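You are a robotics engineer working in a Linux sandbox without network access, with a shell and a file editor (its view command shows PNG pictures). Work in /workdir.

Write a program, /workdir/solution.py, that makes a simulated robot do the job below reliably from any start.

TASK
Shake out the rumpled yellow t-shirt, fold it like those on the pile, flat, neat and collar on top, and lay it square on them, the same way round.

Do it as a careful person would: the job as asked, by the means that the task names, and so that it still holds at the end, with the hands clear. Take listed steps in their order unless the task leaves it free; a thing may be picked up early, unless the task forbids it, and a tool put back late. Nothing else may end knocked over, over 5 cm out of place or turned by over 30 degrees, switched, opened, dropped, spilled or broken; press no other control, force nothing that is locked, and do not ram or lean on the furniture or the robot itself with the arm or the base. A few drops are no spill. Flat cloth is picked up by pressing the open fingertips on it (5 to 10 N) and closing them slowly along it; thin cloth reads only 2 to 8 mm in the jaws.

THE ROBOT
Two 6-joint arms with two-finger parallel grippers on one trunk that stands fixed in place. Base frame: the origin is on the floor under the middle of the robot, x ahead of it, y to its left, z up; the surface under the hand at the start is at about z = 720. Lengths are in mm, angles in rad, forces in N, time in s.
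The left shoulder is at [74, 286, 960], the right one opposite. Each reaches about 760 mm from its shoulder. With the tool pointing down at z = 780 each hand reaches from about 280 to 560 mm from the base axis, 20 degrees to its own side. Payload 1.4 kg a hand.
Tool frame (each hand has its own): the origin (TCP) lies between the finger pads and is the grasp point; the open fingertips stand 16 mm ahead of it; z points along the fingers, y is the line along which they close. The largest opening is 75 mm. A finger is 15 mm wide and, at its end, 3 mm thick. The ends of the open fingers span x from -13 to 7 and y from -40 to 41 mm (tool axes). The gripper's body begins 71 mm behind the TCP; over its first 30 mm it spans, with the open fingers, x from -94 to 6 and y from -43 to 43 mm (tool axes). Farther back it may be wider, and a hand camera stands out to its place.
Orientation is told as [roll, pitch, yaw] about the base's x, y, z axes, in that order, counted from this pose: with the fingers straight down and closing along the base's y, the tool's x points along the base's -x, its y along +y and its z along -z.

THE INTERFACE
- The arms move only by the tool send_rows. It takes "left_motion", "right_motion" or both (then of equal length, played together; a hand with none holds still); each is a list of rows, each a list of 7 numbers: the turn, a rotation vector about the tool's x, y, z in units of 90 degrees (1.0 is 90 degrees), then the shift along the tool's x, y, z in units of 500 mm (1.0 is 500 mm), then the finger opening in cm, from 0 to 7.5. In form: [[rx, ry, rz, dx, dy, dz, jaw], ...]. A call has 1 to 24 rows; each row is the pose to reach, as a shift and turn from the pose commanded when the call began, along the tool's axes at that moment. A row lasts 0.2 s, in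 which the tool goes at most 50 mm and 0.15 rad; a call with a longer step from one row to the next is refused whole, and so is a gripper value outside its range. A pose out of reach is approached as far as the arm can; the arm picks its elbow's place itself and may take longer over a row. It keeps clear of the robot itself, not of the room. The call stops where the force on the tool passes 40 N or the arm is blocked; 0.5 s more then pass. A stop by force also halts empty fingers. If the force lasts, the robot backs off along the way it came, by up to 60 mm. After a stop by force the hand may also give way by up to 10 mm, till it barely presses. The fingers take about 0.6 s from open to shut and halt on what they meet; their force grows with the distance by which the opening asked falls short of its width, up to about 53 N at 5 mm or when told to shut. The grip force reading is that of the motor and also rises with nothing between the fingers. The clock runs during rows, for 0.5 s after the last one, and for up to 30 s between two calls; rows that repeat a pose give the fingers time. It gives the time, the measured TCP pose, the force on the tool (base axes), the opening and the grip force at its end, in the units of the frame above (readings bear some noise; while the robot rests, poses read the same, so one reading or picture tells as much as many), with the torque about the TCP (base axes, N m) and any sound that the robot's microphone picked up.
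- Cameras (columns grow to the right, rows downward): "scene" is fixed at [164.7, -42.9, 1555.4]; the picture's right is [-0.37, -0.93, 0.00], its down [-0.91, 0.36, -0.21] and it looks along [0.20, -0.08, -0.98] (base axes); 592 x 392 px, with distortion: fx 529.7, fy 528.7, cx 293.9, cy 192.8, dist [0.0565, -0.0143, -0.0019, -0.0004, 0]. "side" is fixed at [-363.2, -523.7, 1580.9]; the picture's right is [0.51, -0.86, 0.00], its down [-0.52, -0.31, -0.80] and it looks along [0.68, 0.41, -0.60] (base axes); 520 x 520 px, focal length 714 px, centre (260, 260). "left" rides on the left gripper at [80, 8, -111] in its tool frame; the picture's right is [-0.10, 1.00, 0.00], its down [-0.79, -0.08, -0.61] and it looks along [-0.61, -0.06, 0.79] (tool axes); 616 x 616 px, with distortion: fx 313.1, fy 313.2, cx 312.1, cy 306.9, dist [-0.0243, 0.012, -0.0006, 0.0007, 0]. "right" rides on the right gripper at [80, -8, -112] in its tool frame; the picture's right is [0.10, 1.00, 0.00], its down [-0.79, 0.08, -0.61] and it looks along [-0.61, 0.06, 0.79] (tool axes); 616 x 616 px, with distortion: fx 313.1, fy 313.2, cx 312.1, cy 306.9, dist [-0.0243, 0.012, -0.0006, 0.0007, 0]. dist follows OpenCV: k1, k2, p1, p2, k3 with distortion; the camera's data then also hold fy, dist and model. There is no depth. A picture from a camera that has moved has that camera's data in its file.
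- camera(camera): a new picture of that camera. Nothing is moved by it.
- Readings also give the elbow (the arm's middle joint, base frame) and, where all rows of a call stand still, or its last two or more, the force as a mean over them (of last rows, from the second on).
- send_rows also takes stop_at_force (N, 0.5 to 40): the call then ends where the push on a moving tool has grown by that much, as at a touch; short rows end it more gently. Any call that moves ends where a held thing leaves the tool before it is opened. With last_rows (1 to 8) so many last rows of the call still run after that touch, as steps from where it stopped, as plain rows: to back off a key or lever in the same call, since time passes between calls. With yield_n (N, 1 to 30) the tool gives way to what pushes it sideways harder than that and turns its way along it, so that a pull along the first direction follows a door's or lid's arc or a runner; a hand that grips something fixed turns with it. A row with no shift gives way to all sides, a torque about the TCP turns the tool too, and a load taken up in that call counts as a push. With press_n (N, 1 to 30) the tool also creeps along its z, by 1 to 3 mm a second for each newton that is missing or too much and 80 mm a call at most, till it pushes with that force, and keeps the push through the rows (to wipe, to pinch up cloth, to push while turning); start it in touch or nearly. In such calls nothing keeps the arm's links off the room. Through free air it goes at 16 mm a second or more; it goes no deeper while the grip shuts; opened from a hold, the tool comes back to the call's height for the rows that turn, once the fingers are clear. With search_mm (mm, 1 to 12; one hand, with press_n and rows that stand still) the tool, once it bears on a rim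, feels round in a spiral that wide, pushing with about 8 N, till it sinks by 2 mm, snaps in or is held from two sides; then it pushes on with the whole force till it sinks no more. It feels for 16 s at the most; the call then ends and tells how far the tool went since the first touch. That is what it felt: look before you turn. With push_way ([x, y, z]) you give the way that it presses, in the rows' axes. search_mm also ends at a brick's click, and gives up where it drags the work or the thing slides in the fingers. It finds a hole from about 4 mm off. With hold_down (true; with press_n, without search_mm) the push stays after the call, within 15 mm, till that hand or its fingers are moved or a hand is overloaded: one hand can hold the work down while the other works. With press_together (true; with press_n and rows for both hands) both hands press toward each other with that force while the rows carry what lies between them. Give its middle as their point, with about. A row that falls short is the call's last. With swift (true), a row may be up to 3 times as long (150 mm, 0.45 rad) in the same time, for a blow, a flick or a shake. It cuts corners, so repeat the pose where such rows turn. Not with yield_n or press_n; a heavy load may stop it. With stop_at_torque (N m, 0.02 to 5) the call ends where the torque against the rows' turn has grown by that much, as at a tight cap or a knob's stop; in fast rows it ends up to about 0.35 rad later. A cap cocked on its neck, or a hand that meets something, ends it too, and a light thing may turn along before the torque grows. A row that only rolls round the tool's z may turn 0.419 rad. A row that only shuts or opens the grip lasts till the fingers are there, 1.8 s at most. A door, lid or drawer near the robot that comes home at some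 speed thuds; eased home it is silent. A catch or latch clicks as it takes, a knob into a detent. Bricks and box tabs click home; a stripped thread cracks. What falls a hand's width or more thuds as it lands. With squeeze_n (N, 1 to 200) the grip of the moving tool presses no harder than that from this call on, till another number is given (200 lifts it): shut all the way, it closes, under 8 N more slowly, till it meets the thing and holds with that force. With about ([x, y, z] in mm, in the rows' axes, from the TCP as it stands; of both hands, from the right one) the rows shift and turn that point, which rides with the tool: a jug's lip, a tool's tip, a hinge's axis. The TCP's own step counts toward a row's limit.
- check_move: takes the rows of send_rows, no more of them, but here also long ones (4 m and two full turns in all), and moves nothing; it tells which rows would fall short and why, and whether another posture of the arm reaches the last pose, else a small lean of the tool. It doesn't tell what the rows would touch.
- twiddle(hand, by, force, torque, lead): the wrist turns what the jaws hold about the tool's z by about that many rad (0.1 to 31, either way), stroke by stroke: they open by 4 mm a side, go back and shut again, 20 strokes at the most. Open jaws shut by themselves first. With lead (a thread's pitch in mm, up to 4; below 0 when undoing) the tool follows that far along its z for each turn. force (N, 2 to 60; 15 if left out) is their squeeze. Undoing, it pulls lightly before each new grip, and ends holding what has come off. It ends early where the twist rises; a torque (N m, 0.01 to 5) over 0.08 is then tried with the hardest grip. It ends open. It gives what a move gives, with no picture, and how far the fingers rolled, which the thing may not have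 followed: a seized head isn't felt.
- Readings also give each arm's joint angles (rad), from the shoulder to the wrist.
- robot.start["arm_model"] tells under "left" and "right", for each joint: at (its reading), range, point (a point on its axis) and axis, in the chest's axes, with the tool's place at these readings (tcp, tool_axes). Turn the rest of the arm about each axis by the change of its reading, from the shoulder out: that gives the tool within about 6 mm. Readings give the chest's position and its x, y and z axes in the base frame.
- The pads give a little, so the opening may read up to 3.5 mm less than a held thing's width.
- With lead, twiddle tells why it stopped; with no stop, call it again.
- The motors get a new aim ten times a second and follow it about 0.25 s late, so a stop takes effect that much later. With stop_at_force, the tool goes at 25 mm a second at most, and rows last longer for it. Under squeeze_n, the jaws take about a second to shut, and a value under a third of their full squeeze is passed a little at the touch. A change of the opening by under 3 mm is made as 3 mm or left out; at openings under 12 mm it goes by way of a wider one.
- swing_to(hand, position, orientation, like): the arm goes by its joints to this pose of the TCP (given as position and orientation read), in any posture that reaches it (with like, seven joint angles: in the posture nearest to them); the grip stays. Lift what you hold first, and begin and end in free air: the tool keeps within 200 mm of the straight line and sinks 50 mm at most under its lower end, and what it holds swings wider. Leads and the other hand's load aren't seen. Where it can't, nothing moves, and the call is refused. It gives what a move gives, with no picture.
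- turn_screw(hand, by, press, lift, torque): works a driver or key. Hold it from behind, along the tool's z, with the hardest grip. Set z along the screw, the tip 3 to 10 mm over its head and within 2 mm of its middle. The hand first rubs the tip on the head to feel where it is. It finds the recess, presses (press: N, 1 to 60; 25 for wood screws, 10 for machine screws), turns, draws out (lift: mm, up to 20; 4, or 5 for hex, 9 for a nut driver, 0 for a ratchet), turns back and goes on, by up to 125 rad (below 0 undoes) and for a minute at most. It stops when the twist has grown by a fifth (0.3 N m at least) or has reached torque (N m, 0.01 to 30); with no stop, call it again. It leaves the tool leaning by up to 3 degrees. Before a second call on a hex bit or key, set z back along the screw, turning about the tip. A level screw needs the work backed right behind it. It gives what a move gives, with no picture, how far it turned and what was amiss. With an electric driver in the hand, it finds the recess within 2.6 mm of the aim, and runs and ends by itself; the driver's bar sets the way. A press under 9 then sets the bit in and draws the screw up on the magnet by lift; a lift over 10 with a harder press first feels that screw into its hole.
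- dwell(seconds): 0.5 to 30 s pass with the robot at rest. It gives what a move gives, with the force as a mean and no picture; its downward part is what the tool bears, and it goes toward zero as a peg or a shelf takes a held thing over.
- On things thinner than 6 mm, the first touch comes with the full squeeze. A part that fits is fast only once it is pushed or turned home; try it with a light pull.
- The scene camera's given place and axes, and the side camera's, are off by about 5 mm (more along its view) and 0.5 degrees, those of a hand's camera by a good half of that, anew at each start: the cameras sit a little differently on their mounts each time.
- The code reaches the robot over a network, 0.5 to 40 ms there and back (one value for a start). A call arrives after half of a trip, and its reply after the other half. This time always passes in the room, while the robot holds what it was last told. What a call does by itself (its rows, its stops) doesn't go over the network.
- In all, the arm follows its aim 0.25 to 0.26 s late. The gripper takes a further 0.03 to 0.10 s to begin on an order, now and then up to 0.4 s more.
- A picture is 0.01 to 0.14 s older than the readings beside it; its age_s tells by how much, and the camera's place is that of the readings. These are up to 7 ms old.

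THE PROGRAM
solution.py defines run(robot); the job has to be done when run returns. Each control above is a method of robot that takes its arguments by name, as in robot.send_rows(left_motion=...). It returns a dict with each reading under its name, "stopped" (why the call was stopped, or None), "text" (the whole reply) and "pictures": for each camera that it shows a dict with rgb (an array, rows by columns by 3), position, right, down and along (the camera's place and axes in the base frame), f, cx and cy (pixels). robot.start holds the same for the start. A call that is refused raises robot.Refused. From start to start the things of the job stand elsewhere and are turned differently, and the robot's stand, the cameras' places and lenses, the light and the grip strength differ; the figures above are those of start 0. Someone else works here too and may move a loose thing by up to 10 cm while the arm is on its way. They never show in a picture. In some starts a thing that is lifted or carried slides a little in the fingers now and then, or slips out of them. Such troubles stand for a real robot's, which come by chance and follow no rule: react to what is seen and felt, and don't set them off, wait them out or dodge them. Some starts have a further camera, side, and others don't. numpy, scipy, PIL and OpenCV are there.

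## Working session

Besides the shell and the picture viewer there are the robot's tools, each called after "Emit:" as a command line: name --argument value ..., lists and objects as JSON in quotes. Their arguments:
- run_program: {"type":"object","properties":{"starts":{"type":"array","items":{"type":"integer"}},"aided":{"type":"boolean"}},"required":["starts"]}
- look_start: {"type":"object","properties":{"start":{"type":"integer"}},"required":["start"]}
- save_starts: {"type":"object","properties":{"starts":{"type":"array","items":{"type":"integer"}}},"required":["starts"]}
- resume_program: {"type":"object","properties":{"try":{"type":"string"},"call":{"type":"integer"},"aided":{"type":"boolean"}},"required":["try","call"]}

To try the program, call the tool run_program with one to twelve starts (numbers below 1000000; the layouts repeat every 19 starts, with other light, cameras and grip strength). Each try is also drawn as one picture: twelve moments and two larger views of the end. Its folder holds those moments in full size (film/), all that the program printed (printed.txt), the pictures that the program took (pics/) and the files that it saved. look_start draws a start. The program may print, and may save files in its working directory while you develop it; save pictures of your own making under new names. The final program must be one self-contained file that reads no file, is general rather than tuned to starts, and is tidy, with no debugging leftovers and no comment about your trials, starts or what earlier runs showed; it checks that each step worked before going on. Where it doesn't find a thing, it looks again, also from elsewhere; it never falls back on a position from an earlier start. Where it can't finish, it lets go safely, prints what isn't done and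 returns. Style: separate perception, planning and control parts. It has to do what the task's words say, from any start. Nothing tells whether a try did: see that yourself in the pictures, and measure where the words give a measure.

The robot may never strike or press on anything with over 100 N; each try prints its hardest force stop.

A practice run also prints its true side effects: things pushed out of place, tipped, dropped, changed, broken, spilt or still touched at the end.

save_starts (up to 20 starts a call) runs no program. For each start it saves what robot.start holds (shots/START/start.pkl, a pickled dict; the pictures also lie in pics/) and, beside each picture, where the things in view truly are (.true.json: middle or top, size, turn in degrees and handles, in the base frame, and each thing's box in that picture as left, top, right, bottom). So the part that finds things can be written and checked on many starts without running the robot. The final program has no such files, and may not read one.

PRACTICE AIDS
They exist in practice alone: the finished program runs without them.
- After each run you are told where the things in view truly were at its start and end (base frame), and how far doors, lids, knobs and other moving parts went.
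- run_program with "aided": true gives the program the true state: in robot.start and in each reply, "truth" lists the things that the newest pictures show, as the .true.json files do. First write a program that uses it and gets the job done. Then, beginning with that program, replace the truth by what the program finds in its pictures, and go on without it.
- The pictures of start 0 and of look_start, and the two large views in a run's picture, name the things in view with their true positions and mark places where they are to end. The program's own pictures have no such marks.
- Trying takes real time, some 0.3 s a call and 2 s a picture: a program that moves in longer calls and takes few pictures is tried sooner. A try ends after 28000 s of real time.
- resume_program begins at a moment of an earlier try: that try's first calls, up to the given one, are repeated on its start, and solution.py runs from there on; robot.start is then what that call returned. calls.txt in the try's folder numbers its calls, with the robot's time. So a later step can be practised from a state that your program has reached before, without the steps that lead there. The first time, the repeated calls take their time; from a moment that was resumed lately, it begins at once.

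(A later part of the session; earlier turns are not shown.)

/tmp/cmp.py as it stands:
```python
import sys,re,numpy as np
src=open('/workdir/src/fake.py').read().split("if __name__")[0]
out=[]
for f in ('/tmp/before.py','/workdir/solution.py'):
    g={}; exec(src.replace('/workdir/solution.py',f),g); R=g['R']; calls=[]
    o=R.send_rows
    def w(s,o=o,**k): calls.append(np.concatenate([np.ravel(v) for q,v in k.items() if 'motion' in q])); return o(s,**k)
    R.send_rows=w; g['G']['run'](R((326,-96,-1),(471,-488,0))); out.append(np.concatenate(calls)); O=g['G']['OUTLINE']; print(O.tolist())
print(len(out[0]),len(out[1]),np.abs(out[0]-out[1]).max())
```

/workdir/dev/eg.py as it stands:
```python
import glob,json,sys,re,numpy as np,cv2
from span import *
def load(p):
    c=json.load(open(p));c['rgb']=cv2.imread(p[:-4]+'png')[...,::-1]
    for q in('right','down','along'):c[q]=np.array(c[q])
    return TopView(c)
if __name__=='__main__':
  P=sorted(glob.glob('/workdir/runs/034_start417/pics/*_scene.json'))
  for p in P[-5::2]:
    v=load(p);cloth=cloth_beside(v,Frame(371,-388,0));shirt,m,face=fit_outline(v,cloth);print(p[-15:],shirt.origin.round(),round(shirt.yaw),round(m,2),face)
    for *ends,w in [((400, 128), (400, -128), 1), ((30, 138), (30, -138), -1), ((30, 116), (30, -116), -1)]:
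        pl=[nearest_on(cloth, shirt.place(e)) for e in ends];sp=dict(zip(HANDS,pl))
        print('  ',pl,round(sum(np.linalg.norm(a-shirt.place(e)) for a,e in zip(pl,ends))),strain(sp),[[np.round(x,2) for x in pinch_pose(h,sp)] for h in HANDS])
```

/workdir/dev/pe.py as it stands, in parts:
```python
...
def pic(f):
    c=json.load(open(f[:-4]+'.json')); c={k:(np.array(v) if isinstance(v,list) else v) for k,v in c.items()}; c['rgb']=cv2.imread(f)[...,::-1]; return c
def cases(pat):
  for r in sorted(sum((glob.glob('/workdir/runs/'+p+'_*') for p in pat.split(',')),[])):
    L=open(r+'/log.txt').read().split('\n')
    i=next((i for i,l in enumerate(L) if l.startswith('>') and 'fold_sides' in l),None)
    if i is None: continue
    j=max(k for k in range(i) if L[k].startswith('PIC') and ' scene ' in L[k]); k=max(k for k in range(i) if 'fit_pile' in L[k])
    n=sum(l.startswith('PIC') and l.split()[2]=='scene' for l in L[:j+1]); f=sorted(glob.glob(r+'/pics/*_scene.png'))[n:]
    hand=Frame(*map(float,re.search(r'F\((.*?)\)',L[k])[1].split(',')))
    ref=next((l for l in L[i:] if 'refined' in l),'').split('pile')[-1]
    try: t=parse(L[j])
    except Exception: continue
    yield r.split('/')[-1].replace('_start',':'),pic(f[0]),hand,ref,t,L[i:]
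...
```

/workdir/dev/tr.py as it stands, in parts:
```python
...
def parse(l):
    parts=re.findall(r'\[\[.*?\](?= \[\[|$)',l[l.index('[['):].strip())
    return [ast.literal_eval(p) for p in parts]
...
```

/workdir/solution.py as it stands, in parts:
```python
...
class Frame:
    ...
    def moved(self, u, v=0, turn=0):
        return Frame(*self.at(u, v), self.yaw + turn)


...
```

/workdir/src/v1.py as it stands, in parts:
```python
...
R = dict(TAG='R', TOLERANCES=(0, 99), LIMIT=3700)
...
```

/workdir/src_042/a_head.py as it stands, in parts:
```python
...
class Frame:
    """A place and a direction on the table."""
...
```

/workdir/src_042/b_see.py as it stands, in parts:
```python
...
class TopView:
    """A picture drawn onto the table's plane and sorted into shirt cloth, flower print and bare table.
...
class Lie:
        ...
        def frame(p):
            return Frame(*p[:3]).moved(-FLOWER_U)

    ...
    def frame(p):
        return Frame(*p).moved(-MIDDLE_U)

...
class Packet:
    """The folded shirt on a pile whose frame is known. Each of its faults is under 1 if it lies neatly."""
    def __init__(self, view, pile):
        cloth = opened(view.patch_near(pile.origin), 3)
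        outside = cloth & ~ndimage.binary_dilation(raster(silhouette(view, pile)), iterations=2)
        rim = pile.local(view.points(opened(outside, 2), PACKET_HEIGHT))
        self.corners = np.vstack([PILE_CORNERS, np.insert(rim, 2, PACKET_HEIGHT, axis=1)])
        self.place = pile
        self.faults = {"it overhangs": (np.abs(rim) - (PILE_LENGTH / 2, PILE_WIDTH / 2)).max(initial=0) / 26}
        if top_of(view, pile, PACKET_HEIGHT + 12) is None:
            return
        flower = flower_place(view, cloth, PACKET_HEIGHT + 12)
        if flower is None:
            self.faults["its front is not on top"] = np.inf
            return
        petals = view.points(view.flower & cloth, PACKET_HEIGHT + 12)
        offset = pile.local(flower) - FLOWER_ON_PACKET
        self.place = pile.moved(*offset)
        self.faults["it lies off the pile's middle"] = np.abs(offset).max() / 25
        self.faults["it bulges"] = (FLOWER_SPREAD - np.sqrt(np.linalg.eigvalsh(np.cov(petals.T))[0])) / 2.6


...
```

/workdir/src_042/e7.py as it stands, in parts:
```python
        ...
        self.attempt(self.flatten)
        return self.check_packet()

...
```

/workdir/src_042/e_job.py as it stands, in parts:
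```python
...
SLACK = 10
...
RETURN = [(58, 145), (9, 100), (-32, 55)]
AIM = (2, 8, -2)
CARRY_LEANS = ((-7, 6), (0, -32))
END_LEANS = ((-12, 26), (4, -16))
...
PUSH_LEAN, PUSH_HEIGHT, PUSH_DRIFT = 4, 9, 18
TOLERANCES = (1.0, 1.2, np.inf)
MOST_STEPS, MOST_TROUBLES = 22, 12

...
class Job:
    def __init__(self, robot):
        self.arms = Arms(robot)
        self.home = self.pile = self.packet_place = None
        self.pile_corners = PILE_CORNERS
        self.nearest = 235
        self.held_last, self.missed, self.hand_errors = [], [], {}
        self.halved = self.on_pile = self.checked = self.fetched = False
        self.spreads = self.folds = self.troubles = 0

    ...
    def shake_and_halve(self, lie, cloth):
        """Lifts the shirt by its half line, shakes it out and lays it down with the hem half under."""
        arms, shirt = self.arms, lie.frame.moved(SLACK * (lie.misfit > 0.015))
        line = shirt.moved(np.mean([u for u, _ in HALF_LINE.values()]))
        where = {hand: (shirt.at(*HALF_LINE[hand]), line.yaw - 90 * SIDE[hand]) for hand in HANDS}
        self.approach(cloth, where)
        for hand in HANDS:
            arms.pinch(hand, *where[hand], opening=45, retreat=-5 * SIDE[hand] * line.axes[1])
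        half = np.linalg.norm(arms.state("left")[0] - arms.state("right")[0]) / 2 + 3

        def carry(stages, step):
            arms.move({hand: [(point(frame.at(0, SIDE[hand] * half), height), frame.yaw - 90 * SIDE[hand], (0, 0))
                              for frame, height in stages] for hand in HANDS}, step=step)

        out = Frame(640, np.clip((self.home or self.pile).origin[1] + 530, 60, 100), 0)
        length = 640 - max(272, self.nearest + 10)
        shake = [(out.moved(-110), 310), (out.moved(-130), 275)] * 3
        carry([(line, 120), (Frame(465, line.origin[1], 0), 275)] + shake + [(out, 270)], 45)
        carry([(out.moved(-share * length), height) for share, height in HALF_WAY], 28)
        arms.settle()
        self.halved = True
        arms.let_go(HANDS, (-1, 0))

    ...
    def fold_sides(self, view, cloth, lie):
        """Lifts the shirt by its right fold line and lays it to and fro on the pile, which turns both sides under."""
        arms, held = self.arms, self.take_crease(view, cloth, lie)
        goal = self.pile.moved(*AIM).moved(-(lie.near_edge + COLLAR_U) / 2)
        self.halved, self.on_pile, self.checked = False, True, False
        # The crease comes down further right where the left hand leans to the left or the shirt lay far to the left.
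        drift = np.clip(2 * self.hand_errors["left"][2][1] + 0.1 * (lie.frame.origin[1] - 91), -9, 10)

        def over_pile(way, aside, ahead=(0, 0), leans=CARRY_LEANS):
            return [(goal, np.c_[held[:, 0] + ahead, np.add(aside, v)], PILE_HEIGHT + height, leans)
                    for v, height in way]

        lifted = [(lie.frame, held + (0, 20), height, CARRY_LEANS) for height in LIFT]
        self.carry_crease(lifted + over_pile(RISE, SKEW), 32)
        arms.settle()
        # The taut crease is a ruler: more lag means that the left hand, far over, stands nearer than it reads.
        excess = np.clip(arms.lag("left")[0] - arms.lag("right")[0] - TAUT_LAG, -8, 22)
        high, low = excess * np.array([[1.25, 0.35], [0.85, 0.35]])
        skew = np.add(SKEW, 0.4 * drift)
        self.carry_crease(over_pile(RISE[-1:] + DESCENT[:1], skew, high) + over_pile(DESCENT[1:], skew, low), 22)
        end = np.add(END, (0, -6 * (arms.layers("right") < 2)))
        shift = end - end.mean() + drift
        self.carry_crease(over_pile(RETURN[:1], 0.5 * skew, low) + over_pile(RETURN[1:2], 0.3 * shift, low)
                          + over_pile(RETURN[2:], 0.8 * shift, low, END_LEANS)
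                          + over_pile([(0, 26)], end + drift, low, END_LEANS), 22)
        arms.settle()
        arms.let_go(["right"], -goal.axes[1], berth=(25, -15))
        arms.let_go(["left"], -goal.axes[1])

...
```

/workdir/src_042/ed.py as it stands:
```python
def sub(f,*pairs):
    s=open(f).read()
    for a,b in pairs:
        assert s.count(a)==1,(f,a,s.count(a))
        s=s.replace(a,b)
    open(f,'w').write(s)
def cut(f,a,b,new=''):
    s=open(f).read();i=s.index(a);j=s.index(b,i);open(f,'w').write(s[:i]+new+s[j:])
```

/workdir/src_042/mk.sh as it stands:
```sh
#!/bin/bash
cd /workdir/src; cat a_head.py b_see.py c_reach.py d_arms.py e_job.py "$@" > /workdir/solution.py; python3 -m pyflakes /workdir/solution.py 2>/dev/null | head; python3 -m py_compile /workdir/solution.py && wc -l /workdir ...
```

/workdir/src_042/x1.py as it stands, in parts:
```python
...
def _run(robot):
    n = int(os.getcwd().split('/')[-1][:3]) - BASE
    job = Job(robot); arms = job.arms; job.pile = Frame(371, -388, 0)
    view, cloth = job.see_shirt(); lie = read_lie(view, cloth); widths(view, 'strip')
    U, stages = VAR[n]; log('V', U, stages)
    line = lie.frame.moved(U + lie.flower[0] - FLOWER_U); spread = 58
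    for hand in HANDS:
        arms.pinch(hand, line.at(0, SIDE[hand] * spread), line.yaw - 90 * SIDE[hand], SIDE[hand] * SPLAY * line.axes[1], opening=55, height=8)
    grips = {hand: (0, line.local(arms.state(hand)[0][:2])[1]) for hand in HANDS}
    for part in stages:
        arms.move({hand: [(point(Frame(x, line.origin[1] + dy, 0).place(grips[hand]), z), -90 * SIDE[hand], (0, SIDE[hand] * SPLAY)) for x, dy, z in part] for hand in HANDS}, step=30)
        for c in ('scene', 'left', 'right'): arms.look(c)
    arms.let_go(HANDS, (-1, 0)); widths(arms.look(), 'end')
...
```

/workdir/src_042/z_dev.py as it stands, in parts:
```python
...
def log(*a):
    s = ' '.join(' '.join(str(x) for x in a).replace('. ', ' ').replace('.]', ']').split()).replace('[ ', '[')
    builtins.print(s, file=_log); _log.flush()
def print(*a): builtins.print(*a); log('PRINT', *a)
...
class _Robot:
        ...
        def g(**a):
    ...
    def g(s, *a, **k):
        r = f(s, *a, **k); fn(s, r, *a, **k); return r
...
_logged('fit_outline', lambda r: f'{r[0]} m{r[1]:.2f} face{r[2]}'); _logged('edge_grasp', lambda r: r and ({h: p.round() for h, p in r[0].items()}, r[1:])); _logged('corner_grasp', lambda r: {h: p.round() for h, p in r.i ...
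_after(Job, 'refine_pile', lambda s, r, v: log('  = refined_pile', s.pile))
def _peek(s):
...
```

Emit:
run_program --starts '[608,3014,3015,3016,607,645,664,683,702,721,740,759]' --aided true

```text
start 608: the program ran to its end; ended at 229 s after 174 calls; force stops 0; side effects: none; picture: runs/043_start608/film.png
truly, at the start (base frame, mm): yellow t-shirt middle [422.0, -74.0, 722.0], its own corners (two of the hem, then the upper outer ends) [[198.0, 102.0, 722.0], [183.0, -230.0, 722.0], [525.0, -332.0, 723.0], [548.0, 172.0, 723.0]], the middle of its top edge [625.0, -84.0, 722.0], 100% lying open; folded yellow t-shirt middle [371.0, -488.0, 751.0], turned -89.0 degrees; folded yellow t-shirt middle [369.0, -485.0, 730.0], turned -91.0 degrees; checked tea towel middle [364.0, 360.0, 733.0], its own corners [[203.0, 254.0, 721.0], [487.0, 213.0, 721.0], [517.0, 466.0, 721.0], [240.0, 479.0, 721.0]], 48% lying open
truly, at the end (base frame, mm): yellow t-shirt middle [371.0, -472.0, 774.0], its own corners (two of the hem, then the upper outer ends) [[457.0, -483.0, 765.0], [436.0, -485.0, 773.0], [378.0, -439.0, 770.0], [432.0, -478.0, 763.0]], the middle of its top edge [491.0, -452.0, 763.0], 27% lying open; folded yellow t-shirt middle [386.0, -479.0, 751.0], turned -89.0 degrees; checked tea towel middle [363.0, 359.0, 733.0], its own corners [[203.0, 254.0, 721.0], [421.0, 203.0, 721.0], [530.0, 467.0, 721.0], [240.0, 479.0, 721.0]], 49% lying open; folded yellow t-shirt middle [387.0, -479.0, 730.0], turned -90.0 degrees

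start 3014: the program ran to its end; ended at 225 s after 166 calls; force stops 0; side effects: none; picture: runs/043_start3014/film.png
truly, at the start (base frame, mm): yellow t-shirt middle [384.0, -42.0, 722.0], its own corners (two of the hem, then the upper outer ends) [[154.0, 126.0, 722.0], [152.0, -207.0, 722.0], [497.0, -295.0, 723.0], [500.0, 209.0, 723.0]], the middle of its top edge [587.0, -43.0, 722.0], 100% lying open; folded yellow t-shirt middle [371.0, -438.0, 751.0], turned -89.0 degrees; folded yellow t-shirt middle [369.0, -435.0, 730.0], turned -91.0 degrees; checked tea towel middle [364.0, 410.0, 733.0], its own corners [[203.0, 304.0, 721.0], [487.0, 263.0, 721.0], [517.0, 516.0, 721.0], [240.0, 529.0, 721.0]], 48% lying open
truly, at the end (base frame, mm): yellow t-shirt middle [369.0, -422.0, 773.0], its own corners (two of the hem, then the upper outer ends) [[462.0, -419.0, 763.0], [460.0, -469.0, 763.0], [392.0, -381.0, 772.0], [434.0, -419.0, 763.0]], the middle of its top edge [478.0, -417.0, 763.0], 28% lying open; folded yellow t-shirt middle [379.0, -426.0, 751.0], turned -88.0 degrees; checked tea towel middle [364.0, 410.0, 733.0], its own corners [[203.0, 304.0, 721.0], [486.0, 263.0, 721.0], [517.0, 516.0, 721.0], [240.0, 529.0, 721.0]], 48% lying open; folded yellow t-shirt middle [379.0, -427.0, 730.0], turned -90.0 degrees

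start 3015: the program ran to its end; ended at 214 s after 155 calls; force stops 0; side effects: none; picture: runs/043_start3015/film.png
truly, at the start (base frame, mm): yellow t-shirt middle [415.0, 63.0, 722.0], its own corners (two of the hem, then the upper outer ends) [[182.0, 227.0, 722.0], [186.0, -106.0, 722.0], [533.0, -188.0, 723.0], [527.0, 317.0, 723.0]], the middle of its top edge [618.0, 65.0, 722.0], 100% lying open; folded yellow t-shirt middle [371.0, -338.0, 751.0], turned -89.0 degrees; folded yellow t-shirt middle [369.0, -335.0, 730.0], turned -91.0 degrees; checked tea towel middle [364.0, 510.0, 733.0], its own corners [[203.0, 404.0, 721.0], [487.0, 363.0, 721.0], [517.0, 616.0, 721.0], [240.0, 629.0, 721.0]], 48% lying open
truly, at the end (base frame, mm): yellow t-shirt middle [382.0, -338.0, 772.0], its own corners (two of the hem, then the upper outer ends) [[479.0, -320.0, 764.0], [417.0, -368.0, 775.0], [379.0, -308.0, 771.0], [460.0, -351.0, 763.0]], the middle of its top edge [501.0, -327.0, 763.0], 29% lying open; folded yellow t-shirt middle [389.0, -331.0, 751.0], turned -90.0 degrees; checked tea towel middle [364.0, 510.0, 733.0], its own corners [[203.0, 404.0, 721.0], [487.0, 363.0, 721.0], [517.0, 616.0, 721.0], [240.0, 629.0, 721.0]], 48% lying open; folded yellow t-shirt middle [386.0, -333.0, 730.0], turned -90.0 degrees

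start 3016: the program ran to its end; ended at 230 s after 175 calls; force stops 0; side effects: none; picture: runs/043_start3016/film.png
truly, at the start (base frame, mm): yellow t-shirt middle [394.0, -85.0, 722.0], its own corners (two of the hem, then the upper outer ends) [[168.0, 88.0, 722.0], [157.0, -244.0, 722.0], [501.0, -341.0, 723.0], [516.0, 163.0, 723.0]], the middle of its top edge [597.0, -92.0, 722.0], 100% lying open; folded yellow t-shirt middle [371.0, -488.0, 751.0], turned -89.0 degrees; folded yellow t-shirt middle [369.0, -485.0, 730.0], turned -91.0 degrees; checked tea towel middle [364.0, 360.0, 733.0], its own corners [[203.0, 254.0, 721.0], [487.0, 213.0, 721.0], [517.0, 466.0, 721.0], [240.0, 479.0, 721.0]], 48% lying open
truly, at the end (base frame, mm): yellow t-shirt middle [383.0, -480.0, 773.0], its own corners (two of the hem, then the upper outer ends) [[489.0, -481.0, 763.0], [473.0, -509.0, 763.0], [378.0, -449.0, 775.0], [451.0, -455.0, 763.0]], the middle of its top edge [494.0, -472.0, 769.0], 27% lying open; folded yellow t-shirt middle [390.0, -481.0, 751.0], turned -89.0 degrees; checked tea towel middle [363.0, 359.0, 733.0], its own corners [[203.0, 254.0, 721.0], [457.0, 202.0, 721.0], [522.0, 466.0, 721.0], [240.0, 479.0, 721.0]], 49% lying open; folded yellow t-shirt middle [388.0, -482.0, 730.0], turned -89.0 degrees

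start 607: the program ran to its end; ended at 612 s after 403 calls; force stops 0; side effects: none; picture: runs/043_start607/film.png
truly, at the start (base frame, mm): yellow t-shirt middle [302.0, 144.0, 747.0], its own corners (two of the hem, then the upper outer ends) [[294.0, 137.0, 721.0], [351.0, 153.0, 721.0], [390.0, 163.0, 722.0], [213.0, 121.0, 721.0]], the middle of its top edge [403.0, 108.0, 723.0], 24% lying open; folded yellow t-shirt middle [371.0, -388.0, 751.0], turned -89.0 degrees; folded yellow t-shirt middle [369.0, -385.0, 730.0], turned -91.0 degrees; checked tea towel middle [364.0, 460.0, 733.0], its own corners [[203.0, 354.0, 721.0], [487.0, 314.0, 721.0], [517.0, 567.0, 721.0], [239.0, 579.0, 721.0]], 48% lying open
truly, at the end (base frame, mm): yellow t-shirt middle [371.0, -372.0, 773.0], its own corners (two of the hem, then the upper outer ends) [[472.0, -367.0, 772.0], [456.0, -387.0, 770.0], [382.0, -333.0, 773.0], [436.0, -364.0, 763.0]], the middle of its top edge [479.0, -357.0, 776.0], 26% lying open; folded yellow t-shirt middle [381.0, -380.0, 751.0], turned -86.0 degrees; checked tea towel middle [364.0, 460.0, 733.0], its own corners [[203.0, 354.0, 721.0], [487.0, 314.0, 721.0], [517.0, 567.0, 721.0], [239.0, 579.0, 721.0]], 48% lying open; folded yellow t-shirt middle [383.0, -378.0, 730.0], turned -87.0 degrees

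start 645: the program ran to its end; ended at 495 s after 302 calls; force stops 0; side effects: none; picture: runs/043_start645/film.png
truly, at the start (base frame, mm): yellow t-shirt middle [302.0, 144.0, 747.0], its own corners (two of the hem, then the upper outer ends) [[294.0, 137.0, 721.0], [351.0, 153.0, 721.0], [390.0, 163.0, 722.0], [213.0, 121.0, 721.0]], the middle of its top edge [403.0, 108.0, 723.0], 24% lying open; folded yellow t-shirt middle [371.0, -388.0, 751.0], turned -89.0 degrees; folded yellow t-shirt middle [369.0, -385.0, 730.0], turned -91.0 degrees; checked tea towel middle [364.0, 460.0, 733.0], its own corners [[203.0, 354.0, 721.0], [487.0, 313.0, 721.0], [517.0, 566.0, 721.0], [240.0, 579.0, 721.0]], 48% lying open
truly, at the end (base frame, mm): yellow t-shirt middle [389.0, 9.0, 728.0], its own corners (two of the hem, then the upper outer ends) [[246.0, 129.0, 745.0], [268.0, -112.0, 730.0], [485.0, -169.0, 723.0], [500.0, 226.0, 725.0]], the middle of its top edge [571.0, 1.0, 736.0], 75% lying open; folded yellow t-shirt middle [371.0, -388.0, 751.0], turned -89.0 degrees; checked tea towel middle [364.0, 460.0, 733.0], its own corners [[203.0, 354.0, 721.0], [487.0, 313.0, 721.0], [517.0, 566.0, 721.0], [240.0, 579.0, 721.0]], 48% lying open; folded yellow t-shirt middle [369.0, -385.0, 730.0], turned -91.0 degrees

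start 664: the program ran to its end; ended at 603 s after 392 calls; force stops 0; side effects: none; picture: runs/043_start664/film.png
truly, at the start (base frame, mm): yellow t-shirt middle [302.0, 144.0, 747.0], its own corners (two of the hem, then the upper outer ends) [[294.0, 137.0, 721.0], [351.0, 153.0, 721.0], [390.0, 163.0, 722.0], [213.0, 121.0, 721.0]], the middle of its top edge [403.0, 108.0, 723.0], 24% lying open; folded yellow t-shirt middle [371.0, -388.0, 751.0], turned -89.0 degrees; folded yellow t-shirt middle [369.0, -385.0, 730.0], turned -91.0 degrees; checked tea towel middle [364.0, 460.0, 733.0], its own corners [[203.0, 354.0, 721.0], [487.0, 313.0, 721.0], [517.0, 566.0, 721.0], [240.0, 579.0, 721.0]], 48% lying open
truly, at the end (base frame, mm): yellow t-shirt middle [368.0, -377.0, 774.0], its own corners (two of the hem, then the upper outer ends) [[459.0, -339.0, 763.0], [447.0, -423.0, 771.0], [400.0, -364.0, 768.0], [383.0, -368.0, 762.0]], the middle of its top edge [477.0, -356.0, 765.0], 27% lying open; folded yellow t-shirt middle [383.0, -385.0, 751.0], turned -88.0 degrees; checked tea towel middle [364.0, 460.0, 733.0], its own corners [[203.0, 354.0, 721.0], [487.0, 313.0, 721.0], [517.0, 566.0, 721.0], [240.0, 579.0, 721.0]], 48% lying open; folded yellow t-shirt middle [384.0, -379.0, 730.0], turned -88.0 degrees

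start 683: the program ran to its end; ended at 397 s after 282 calls; force stops 0; side effects: none; picture: runs/043_start683/film.png
truly, at the start (base frame, mm): yellow t-shirt middle [302.0, 144.0, 747.0], its own corners (two of the hem, then the upper outer ends) [[294.0, 137.0, 721.0], [351.0, 153.0, 721.0], [390.0, 163.0, 722.0], [213.0, 121.0, 721.0]], the middle of its top edge [403.0, 108.0, 723.0], 24% lying open; folded yellow t-shirt middle [371.0, -388.0, 751.0], turned -89.0 degrees; folded yellow t-shirt middle [369.0, -385.0, 730.0], turned -91.0 degrees
truly, at the end (base frame, mm): yellow t-shirt middle [365.0, -378.0, 773.0], its own corners (two of the hem, then the upper outer ends) [[460.0, -383.0, 763.0], [455.0, -384.0, 765.0], [367.0, -340.0, 772.0], [426.0, -364.0, 763.0]], the middle of its top edge [472.0, -368.0, 773.0], 27% lying open; folded yellow t-shirt middle [381.0, -384.0, 751.0], turned -88.0 degrees; checked tea towel middle [364.0, 460.0, 733.0], its own corners [[203.0, 354.0, 721.0], [486.0, 313.0, 721.0], [517.0, 566.0, 721.0], [240.0, 579.0, 721.0]], 48% lying open; folded yellow t-shirt middle [381.0, -384.0, 730.0], turned -89.0 degrees

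start 702: the program ran to its end; ended at 577 s after 384 calls; force stops 0; side effects: none; picture: runs/043_start702/film.png
truly, at the start (base frame, mm): yellow t-shirt middle [302.0, 144.0, 747.0], its own corners (two of the hem, then the upper outer ends) [[294.0, 137.0, 721.0], [351.0, 153.0, 721.0], [390.0, 163.0, 722.0], [213.0, 121.0, 721.0]], the middle of its top edge [403.0, 108.0, 723.0], 24% lying open; folded yellow t-shirt middle [371.0, -388.0, 751.0], turned -89.0 degrees; folded yellow t-shirt middle [369.0, -385.0, 730.0], turned -91.0 degrees; checked tea towel middle [364.0, 460.0, 733.0], its own corners [[203.0, 354.0, 721.0], [487.0, 313.0, 721.0], [517.0, 566.0, 721.0], [240.0, 579.0, 721.0]], 48% lying open
truly, at the end (base frame, mm): yellow t-shirt middle [372.0, -378.0, 773.0], its own corners (two of the hem, then the upper outer ends) [[465.0, -356.0, 763.0], [459.0, -418.0, 769.0], [375.0, -343.0, 770.0], [431.0, -383.0, 763.0]], the middle of its top edge [477.0, -359.0, 771.0], 26% lying open; folded yellow t-shirt middle [381.0, -383.0, 751.0], turned -89.0 degrees; checked tea towel middle [364.0, 460.0, 733.0], its own corners [[203.0, 354.0, 721.0], [487.0, 313.0, 721.0], [517.0, 566.0, 721.0], [240.0, 579.0, 721.0]], 48% lying open; folded yellow t-shirt middle [382.0, -383.0, 730.0], turned -90.0 degrees
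Trouble: the left hand did not get to its place
Trouble: the left hand did not get to its place

start 721: the program ran to its end; ended at 454 s after 269 calls; force stops 0; side effects: none; picture: runs/043_start721/film.png
truly, at the start (base frame, mm): yellow t-shirt middle [302.0, 144.0, 747.0], its own corners (two of the hem, then the upper outer ends) [[294.0, 137.0, 721.0], [351.0, 153.0, 721.0], [390.0, 163.0, 722.0], [213.0, 121.0, 721.0]], the middle of its top edge [403.0, 108.0, 723.0], 24% lying open; folded yellow t-shirt middle [371.0, -388.0, 751.0], turned -89.0 degrees; folded yellow t-shirt middle [369.0, -385.0, 730.0], turned -91.0 degrees; checked tea towel middle [364.0, 460.0, 733.0], its own corners [[203.0, 354.0, 721.0], [487.0, 313.0, 721.0], [517.0, 566.0, 721.0], [240.0, 579.0, 721.0]], 48% lying open
truly, at the end (base frame, mm): yellow t-shirt middle [429.0, -8.0, 727.0], its own corners (two of the hem, then the upper outer ends) [[223.0, 130.0, 725.0], [208.0, -133.0, 732.0], [494.0, -119.0, 721.0], [522.0, 116.0, 721.0]], the middle of its top edge [621.0, 2.0, 725.0], 79% lying open; folded yellow t-shirt middle [371.0, -388.0, 751.0], turned -89.0 degrees; folded yellow t-shirt middle [369.0, -385.0, 730.0], turned -91.0 degrees; checked tea towel middle [364.0, 460.0, 733.0], its own corners [[203.0, 354.0, 721.0], [487.0, 313.0, 721.0], [517.0, 566.0, 721.0], [240.0, 579.0, 721.0]], 48% lying open

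start 740: the program ran to its end; ended at 486 s after 330 calls; force stops 0; side effects: none; picture: runs/043_start740/film.png
truly, at the start (base frame, mm): yellow t-shirt middle [302.0, 144.0, 747.0], its own corners (two of the hem, then the upper outer ends) [[294.0, 137.0, 721.0], [351.0, 153.0, 721.0], [390.0, 163.0, 722.0], [213.0, 121.0, 721.0]], the middle of its top edge [403.0, 108.0, 723.0], 24% lying open; checked tea towel middle [364.0, 460.0, 733.0], its own corners [[203.0, 354.0, 721.0], [487.0, 313.0, 721.0], [517.0, 566.0, 721.0], [240.0, 579.0, 721.0]], 48% lying open; folded yellow t-shirt middle [371.0, -388.0, 751.0], turned -89.0 degrees; folded yellow t-shirt middle [369.0, -385.0, 730.0], turned -91.0 degrees
truly, at the end (base frame, mm): yellow t-shirt middle [362.0, -383.0, 773.0], its own corners (two of the hem, then the upper outer ends) [[431.0, -403.0, 769.0], [468.0, -441.0, 763.0], [386.0, -377.0, 776.0], [403.0, -350.0, 763.0]], the middle of its top edge [480.0, -359.0, 763.0], 29% lying open; folded yellow t-shirt middle [385.0, -381.0, 751.0], turned -88.0 degrees; checked tea towel middle [364.0, 460.0, 733.0], its own corners [[203.0, 354.0, 721.0], [487.0, 313.0, 721.0], [517.0, 566.0, 721.0], [240.0, 579.0, 721.0]], 48% lying open; folded yellow t-shirt middle [385.0, -380.0, 730.0], turned -88.0 degrees

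start 759: the program ran to its end; ended at 381 s after 272 calls; force stops 0; side effects: none; picture: runs/043_start759/film.png
truly, at the start (base frame, mm): yellow t-shirt middle [302.0, 144.0, 747.0], its own corners (two of the hem, then the upper outer ends) [[294.0, 137.0, 721.0], [351.0, 153.0, 721.0], [390.0, 163.0, 722.0], [213.0, 121.0, 721.0]], the middle of its top edge [403.0, 108.0, 723.0], 24% lying open; folded yellow t-shirt middle [371.0, -388.0, 751.0], turned -89.0 degrees; folded yellow t-shirt middle [369.0, -385.0, 730.0], turned -91.0 degrees; checked tea towel middle [364.0, 460.0, 733.0], its own corners [[203.0, 354.0, 721.0], [487.0, 313.0, 721.0], [517.0, 566.0, 721.0], [240.0, 579.0, 721.0]], 48% lying open
truly, at the end (base frame, mm): yellow t-shirt middle [366.0, -383.0, 773.0], its own corners (two of the hem, then the upper outer ends) [[443.0, -393.0, 768.0], [464.0, -414.0, 763.0], [373.0, -357.0, 773.0], [428.0, -367.0, 763.0]], the middle of its top edge [472.0, -358.0, 767.0], 27% lying open; folded yellow t-shirt middle [383.0, -387.0, 751.0], turned -88.0 degrees; checked tea towel middle [364.0, 460.0, 733.0], its own corners [[203.0, 354.0, 721.0], [486.0, 313.0, 721.0], [517.0, 566.0, 721.0], [240.0, 579.0, 721.0]], 48% lying open; folded yellow t-shirt middle [384.0, -386.0, 730.0], turned -89.0 degrees
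```

```bash
cd /workdir; cp tidy_042.py solution.py; cd runs; for d in 043_*; do echo -n "${d#*start}: "; grep -E "read_lie L|= packet|PRINT|^> .*(spread|unpack|halve|fold_sides)|TIME" $d/log.txt | sed -e 's/ real.*//; s/> [0-9]* spread/S/; s/> [0-9]* shake_and.*/HALVE/; s/> [0-9]* fold_sides.*/FOLD/; s/  = read_lie //; s/  = //' | tr '\n' ';' | cut -c1-700; echo; done; cd ../dev; python3 ck.py '043_*' 4 330
```

```text
3014: = read_lie Lie0 F(161,-33,-0.3) e8 m0.000;HALVE;= read_lie Lie1 F(44,95,-0.5) e214 m0.006;= read_lie Lie1 F(43,101,-0.5) e215 m0.009;FOLD;= packet {'overha': 0.4, 'lies o': 0.2, 'bulges': 0.11};

3015: = read_lie Lie0 F(188,66,0.6) e-4 m0.000;HALVE;= read_lie Lie1 F(45,105,-0.5) e207 m0.007;= read_lie Lie1 F(44,108,-0.3) e207 m0.014;FOLD;= packet {'overha': 0.6, 'lies o': 0.31, 'bulges': -0.05};

3016: = read_lie Lie0 F(167,-76,-0.8) e-4 m0.000;HALVE;= read_lie Lie1 F(40,53,0.7) e215 m0.006;= read_lie Lie1 F(40,55,0.7) e215 m0.008;FOLD;= packet {'overha': 0.24, 'lies o': 0.31, 'bulges': 0.28};

607: S;S;S;S;S;S;S;S;S;= read_lie Lie0 F(189,20,-0.9) e30 m0.053;HALVE;= read_lie Lie1 F(30,96,-0.0) e222 m0.010;= read_lie Lie1 F(32,101,-0.1) e218 m0.017;FOLD;= packet {'overha': 0.17, 'lies o': 0.75, 'bulges': -0.01};

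608: = read_lie Lie0 F(193,-60,-2.6) e4 m0.000;HALVE;= read_lie Lie1 F(41,62,-0.5) e208 m0.006;= read_lie Lie1 F(41,69,-1.1) e208 m0.015;FOLD;= packet {'overha': 0.23, 'lies o': 0.76, 'bulges': 0.21};

645: S;S;S;S;S;S;S;S;S;S;S;TIME UP;

664: S;S;S;S;S;S;S;S;= read_lie Lie0 F(173,28,-0.3) e38 m0.060;HALVE;= read_lie Lie1 F(37,92,1.4) e218 m0.018;= read_lie Lie1 F(37,100,0.5) e217 m0.028;FOLD;= packet {'overha': 0.55, 'lies o': 0.7, 'bulges': 0.29};

683: S;S;S;S;= read_lie Lie0 F(159,8,-0.3) e59 m0.044;HALVE;= read_lie Lie1 F(38,89,2.1) e215 m0.024;= read_lie Lie1 F(36,99,1.4) e217 m0.025;FOLD;= packet {'overha': 0.0, 'lies o': 0.43, 'bulges': 0.43};

702: S;S;S;S;PRINT Trouble: the left hand did not get to its place;S;PRINT Trouble: the left hand did not get to its place;S;S;S;= read_lie Lie0 F(158,13,1.2) e61 m0.070;HALVE;= read_lie Lie1 F(45,75,3.7) e215 m0.039;= read_lie Lie1 F(44,82,3.2) e215 m0.042;FOLD;= packet {'overha': 0.19, 'lies o': 0.67, 'bulges': 0.03};

721: S;S;S;S;S;S;S;S;S;S;TIME UP;

740: S;S;S;S;S;S;= read_lie Lie0 F(272,9,1.2) e10 m0.035;HALVE;= read_lie Lie1 F(38,97,-0.0) e214 m0.014;= read_lie Lie1 F(38,99,0.0) e214 m0.015;FOLD;= packet {'overha': 0.63, 'lies o': 0.19, 'bulges': 0.3};

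759: S;S;S;S;= read_lie Lie0 F(162,14,-0.3) e54 m0.034;HALVE;= read_lie Lie1 F(36,97,0.7) e219 m0.014;= read_lie Lie1 F(37,99,1.3) e216 m0.022;FOLD;= packet {'overha': 0.29, 'lies o': 0.7, 'bulges': 0.11};
```

View /workdir/m1.png

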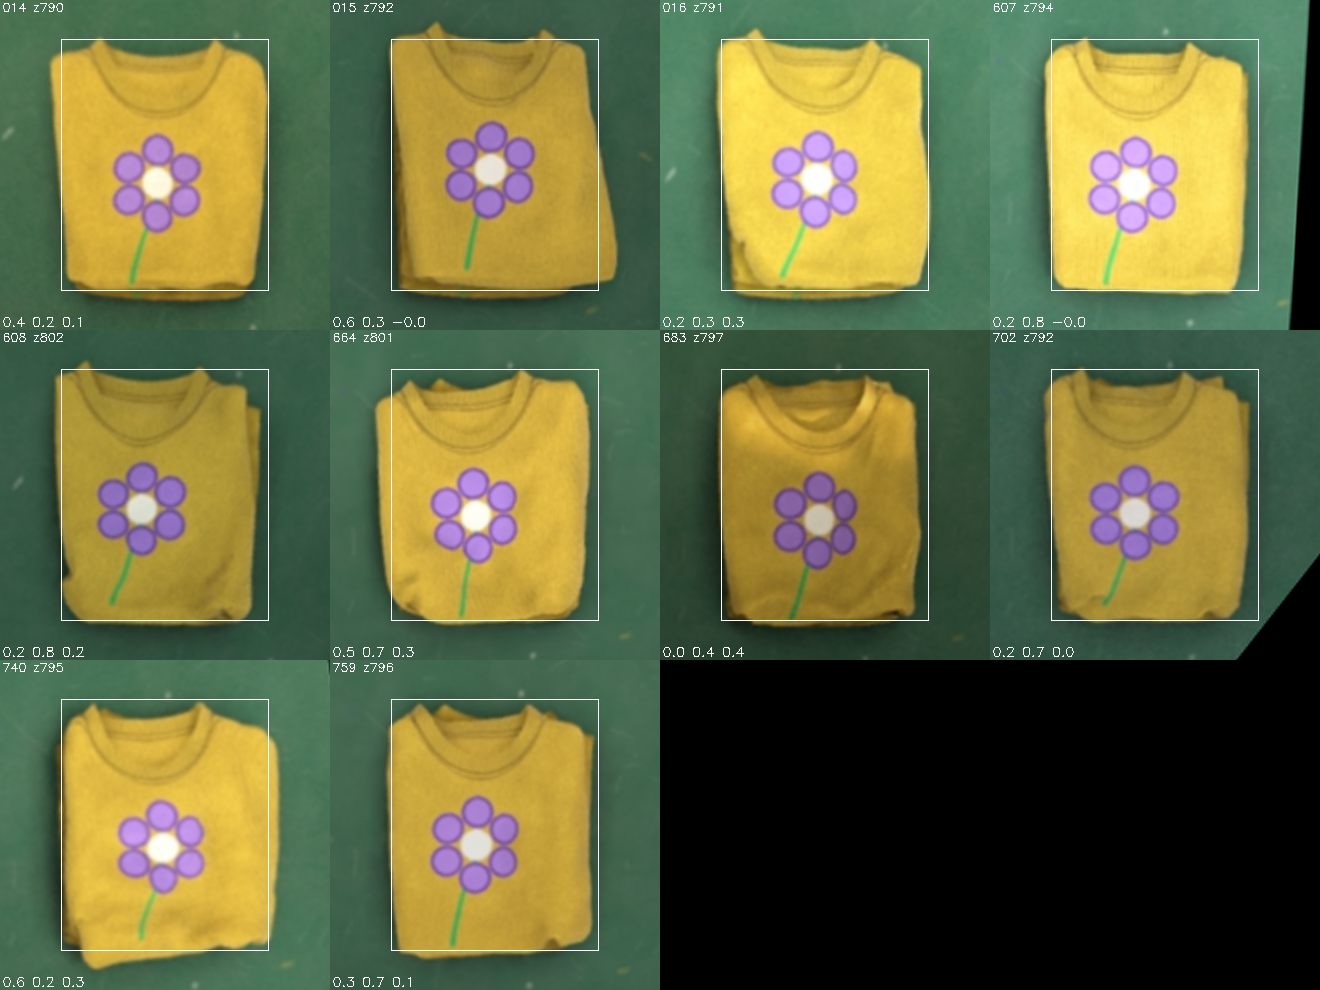

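```bash
cd /workdir/dev; cat > ub.py <<'EOF'
from pe import *
rows=[]
for r in sorted(sum([glob.glob('/workdir/runs/'+p+'_*') for p in sys.argv[1].split(',')],[])):
    L=open(r+'/log.txt').read().split('\n');P=sorted(glob.glob(r+'/pics/*_scene.png'))[1:];k=-1;pile=None
    for i,l in enumerate(L):
        if 'refined_pile' in l: pile=Frame(*[float(x) for x in re.search(r'F\((.*?)\)',l)[1].split(',')])
        if l.startswith('PIC') and l.split()[2]=='scene':
            k+=1
            if l.split()[3]=='check_packet' and pile is not None and k<len(P):
                p=Packet(TopView(pic(P[k])),pile); f=list(p.faults.values())+[0,0]
                try: sh,pl=parse(l)[:2]
                except Exception: continue
                a=np.radians(pl[1]+90);R=np.array([[np.cos(a),np.sin(a)],[-np.sin(a),np.cos(a)]]);g=lambda x:((np.array(x)[:2]-pl[0][:2])@R.T)
                rows.append((r.split('/')[-1].replace('_start',':'),*np.round(f[:3],2),sh[1],*g(sh[0]).round(),*g(sh[3]).round(),int(any('spread' in m for m in L[:i]))))
A=np.array([r[1:] for r in rows],float);print(len(rows))
for j,n in enumerate(('overhang','off','bulge','top')): print(n,[(rows[i][0],float(A[i,j]),int(A[i,3])) for i in np.argsort(-A[:,j])[:8]])
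for s in (0,1):
  for pre in ('0','043'):
    m=(A[:,-1]==s)&np.array([r[0].startswith(pre) for r in rows]); print('spread',s,pre,m.sum(),'mid,neck mean',A[m,4:8].mean(0).round(1),'sd',A[m,4:8].std(0).round(1))
EOF
python3 ub.py 037,040,041,043; cd ../runs; for d in 043_start607 043_start645 043_start3014; do grep -E "^> .*(spread|unpack|halve|fold_sides|fetch|check_p|return)" $d/log.txt | awk '{printf "%s:%s ", substr($3,1,4), $NF}'; echo; done
```

```text
42
overhang [('041:516', 1.51, 793), ('041:569', 0.98, 803), ('041:519', 0.92, 792), ('037:424', 0.85, 796), ('041:516', 0.82, 789), ('037:434', 0.8, 806), ('040:16', 0.68, 796), ('037:425', 0.65, 790)]
off [('041:526', 1.29, 804), ('040:11', 0.8, 798), ('040:50001', 0.76, 799), ('043:607', 0.76, 794), ('043:608', 0.76, 802), ('043:664', 0.69, 801), ('043:702', 0.68, 792), ('043:759', 0.68, 796)]
bulge [('041:526', 1.7, 804), ('037:418', 0.56, 804), ('037:419', 0.46, 802), ('043:683', 0.43, 797), ('037:426', 0.41, 788), ('037:429', 0.39, 797), ('040:496', 0.34, 794), ('043:740', 0.3, 795)]
top [('037:434', 806.0, 806), ('037:431', 805.0, 805), ('037:418', 804.0, 804), ('040:512', 804.0, 804), ('041:526', 804.0, 804), ('041:520', 804.0, 804), ('041:569', 803.0, 803), ('037:419', 802.0, 802)]
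spread 0 0 32 mid,neck mean [ -9.3   2.  106.8   6.8] sd [ 5.2 10.2  5.7 14.2]
spread 0 043 4 mid,neck mean [ -9.8   2.  105.   11. ] sd [3.3 5.4 4.2 9.3]
spread 1 0 10 mid,neck mean [-21.1   3.3  94.   20.3] sd [ 9.2  6.8 11.5  5.7]
spread 1 043 6 mid,neck mean [-15.2   5.8  94.3  21.3] sd [4.5 3.4 2.7 4.7]
spre:7 spre:276 spre:606 spre:981 spre:1237 spre:1521 spre:1714 spre:2112 spre:2519 shak:2915 fetc:3188 fold:3241 chec:3778 retu:3779 
spre:7 spre:270 spre:599 spre:923 spre:1220 spre:1515 spre:1723 spre:2181 spre:2746 spre:2953 spre:3253 
shak:8 fetc:392 fold:452 chec:1305 retu:1306 
```

```bash
cd /workdir/src; cat > e9.py <<'EOF'
from ed import *
sub('b_see.py',
('.max(initial=0) / 26}','.max(initial=0) / 24}'),
('[0])) / 2.6','[0])) / 2.0'))
sub('e_job.py',
('AIM = (2, 8, -2)\n','AIM, RUMPLED_AIM = (2, 8, -2), (6, 1, -2)\n'),
('TOLERANCES = (1.0, 1.2, np.inf)','TOLERANCES = (1.0, 1.4, np.inf)'),
('MOST_STEPS, MOST_TROUBLES = 22, 12','MOST_STEPS, MOST_TROUBLES = 30, 12'),
('self.halved = self.on_pile = self.checked = self.fetched = False','self.rumpled = self.halved = self.on_pile = self.checked = self.fetched = False'),
('''        arms, shirt = self.arms, lie.frame.moved(SLACK * (lie.misfit > 0.015))
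''','''        self.rumpled = lie.misfit > 0.015
        arms, shirt = self.arms, lie.frame.moved(SLACK * self.rumpled)
'''),
('goal = self.pile.moved(*AIM).moved(','goal = self.pile.moved(*(RUMPLED_AIM if self.rumpled else AIM)).moved('))
EOF
python3 e9.py; bash mk.sh; diff ../tidy_042.py ../solution.py; grep -nE '.{121,}' ../solution.py; python3 /tmp/cmp.py 2>&1 | grep -v '^\[\['; cp ../solution.py ../tidy_044.py; cp -r /workdir/src /workdir/src_044
```

```text
1184 /workdir/solution.py
316c316
<         self.faults = {"it overhangs": (np.abs(rim) - (PILE_LENGTH / 2, PILE_WIDTH / 2)).max(initial=0) / 26}
---
>         self.faults = {"it overhangs": (np.abs(rim) - (PILE_LENGTH / 2, PILE_WIDTH / 2)).max(initial=0) / 24}
327c327
<         self.faults["it bulges"] = (FLOWER_SPREAD - np.sqrt(np.linalg.eigvalsh(np.cov(petals.T))[0])) / 2.6
---
>         self.faults["it bulges"] = (FLOWER_SPREAD - np.sqrt(np.linalg.eigvalsh(np.cov(petals.T))[0])) / 2.0
731c731
< AIM = (2, 8, -2)
---
> AIM, RUMPLED_AIM = (2, 8, -2), (6, 1, -2)
737,738c737,738
< TOLERANCES = (1.0, 1.2, np.inf)
< MOST_STEPS, MOST_TROUBLES = 22, 12
---
> TOLERANCES = (1.0, 1.4, np.inf)
> MOST_STEPS, MOST_TROUBLES = 30, 12
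846c846
<         self.halved = self.on_pile = self.checked = self.fetched = False
---
>         self.rumpled = self.halved = self.on_pile = self.checked = self.fetched = False
995c995,996
<         arms, shirt = self.arms, lie.frame.moved(SLACK * (lie.misfit > 0.015))
---
>         self.rumpled = lie.misfit > 0.015
>         arms, shirt = self.arms, lie.frame.moved(SLACK * self.rumpled)
1037c1038
<         goal = self.pile.moved(*AIM).moved(-(lie.near_edge + COLLAR_U) / 2)
---
>         goal = self.pile.moved(*(RUMPLED_AIM if self.rumpled else AIM)).moved(-(lie.near_edge + COLLAR_U) / 2)
Fold 1 is not quite neat: it bulges
Fold 2 is not quite neat: it bulges
Fold 1 is not quite neat: it bulges
Fold 2 is not quite neat: it bulges
Fold 3 is not quite neat: it bulges
Traceback (most recent call last):
  File "/tmp/cmp.py", line 9, in <module>
    print(len(out[0]),len(out[1]),np.abs(out[0]-out[1]).max())
                                         ~~~~~~^~~~~~~
ValueError: operands could not be broadcast together with shapes (10759,) (16450,) 
```

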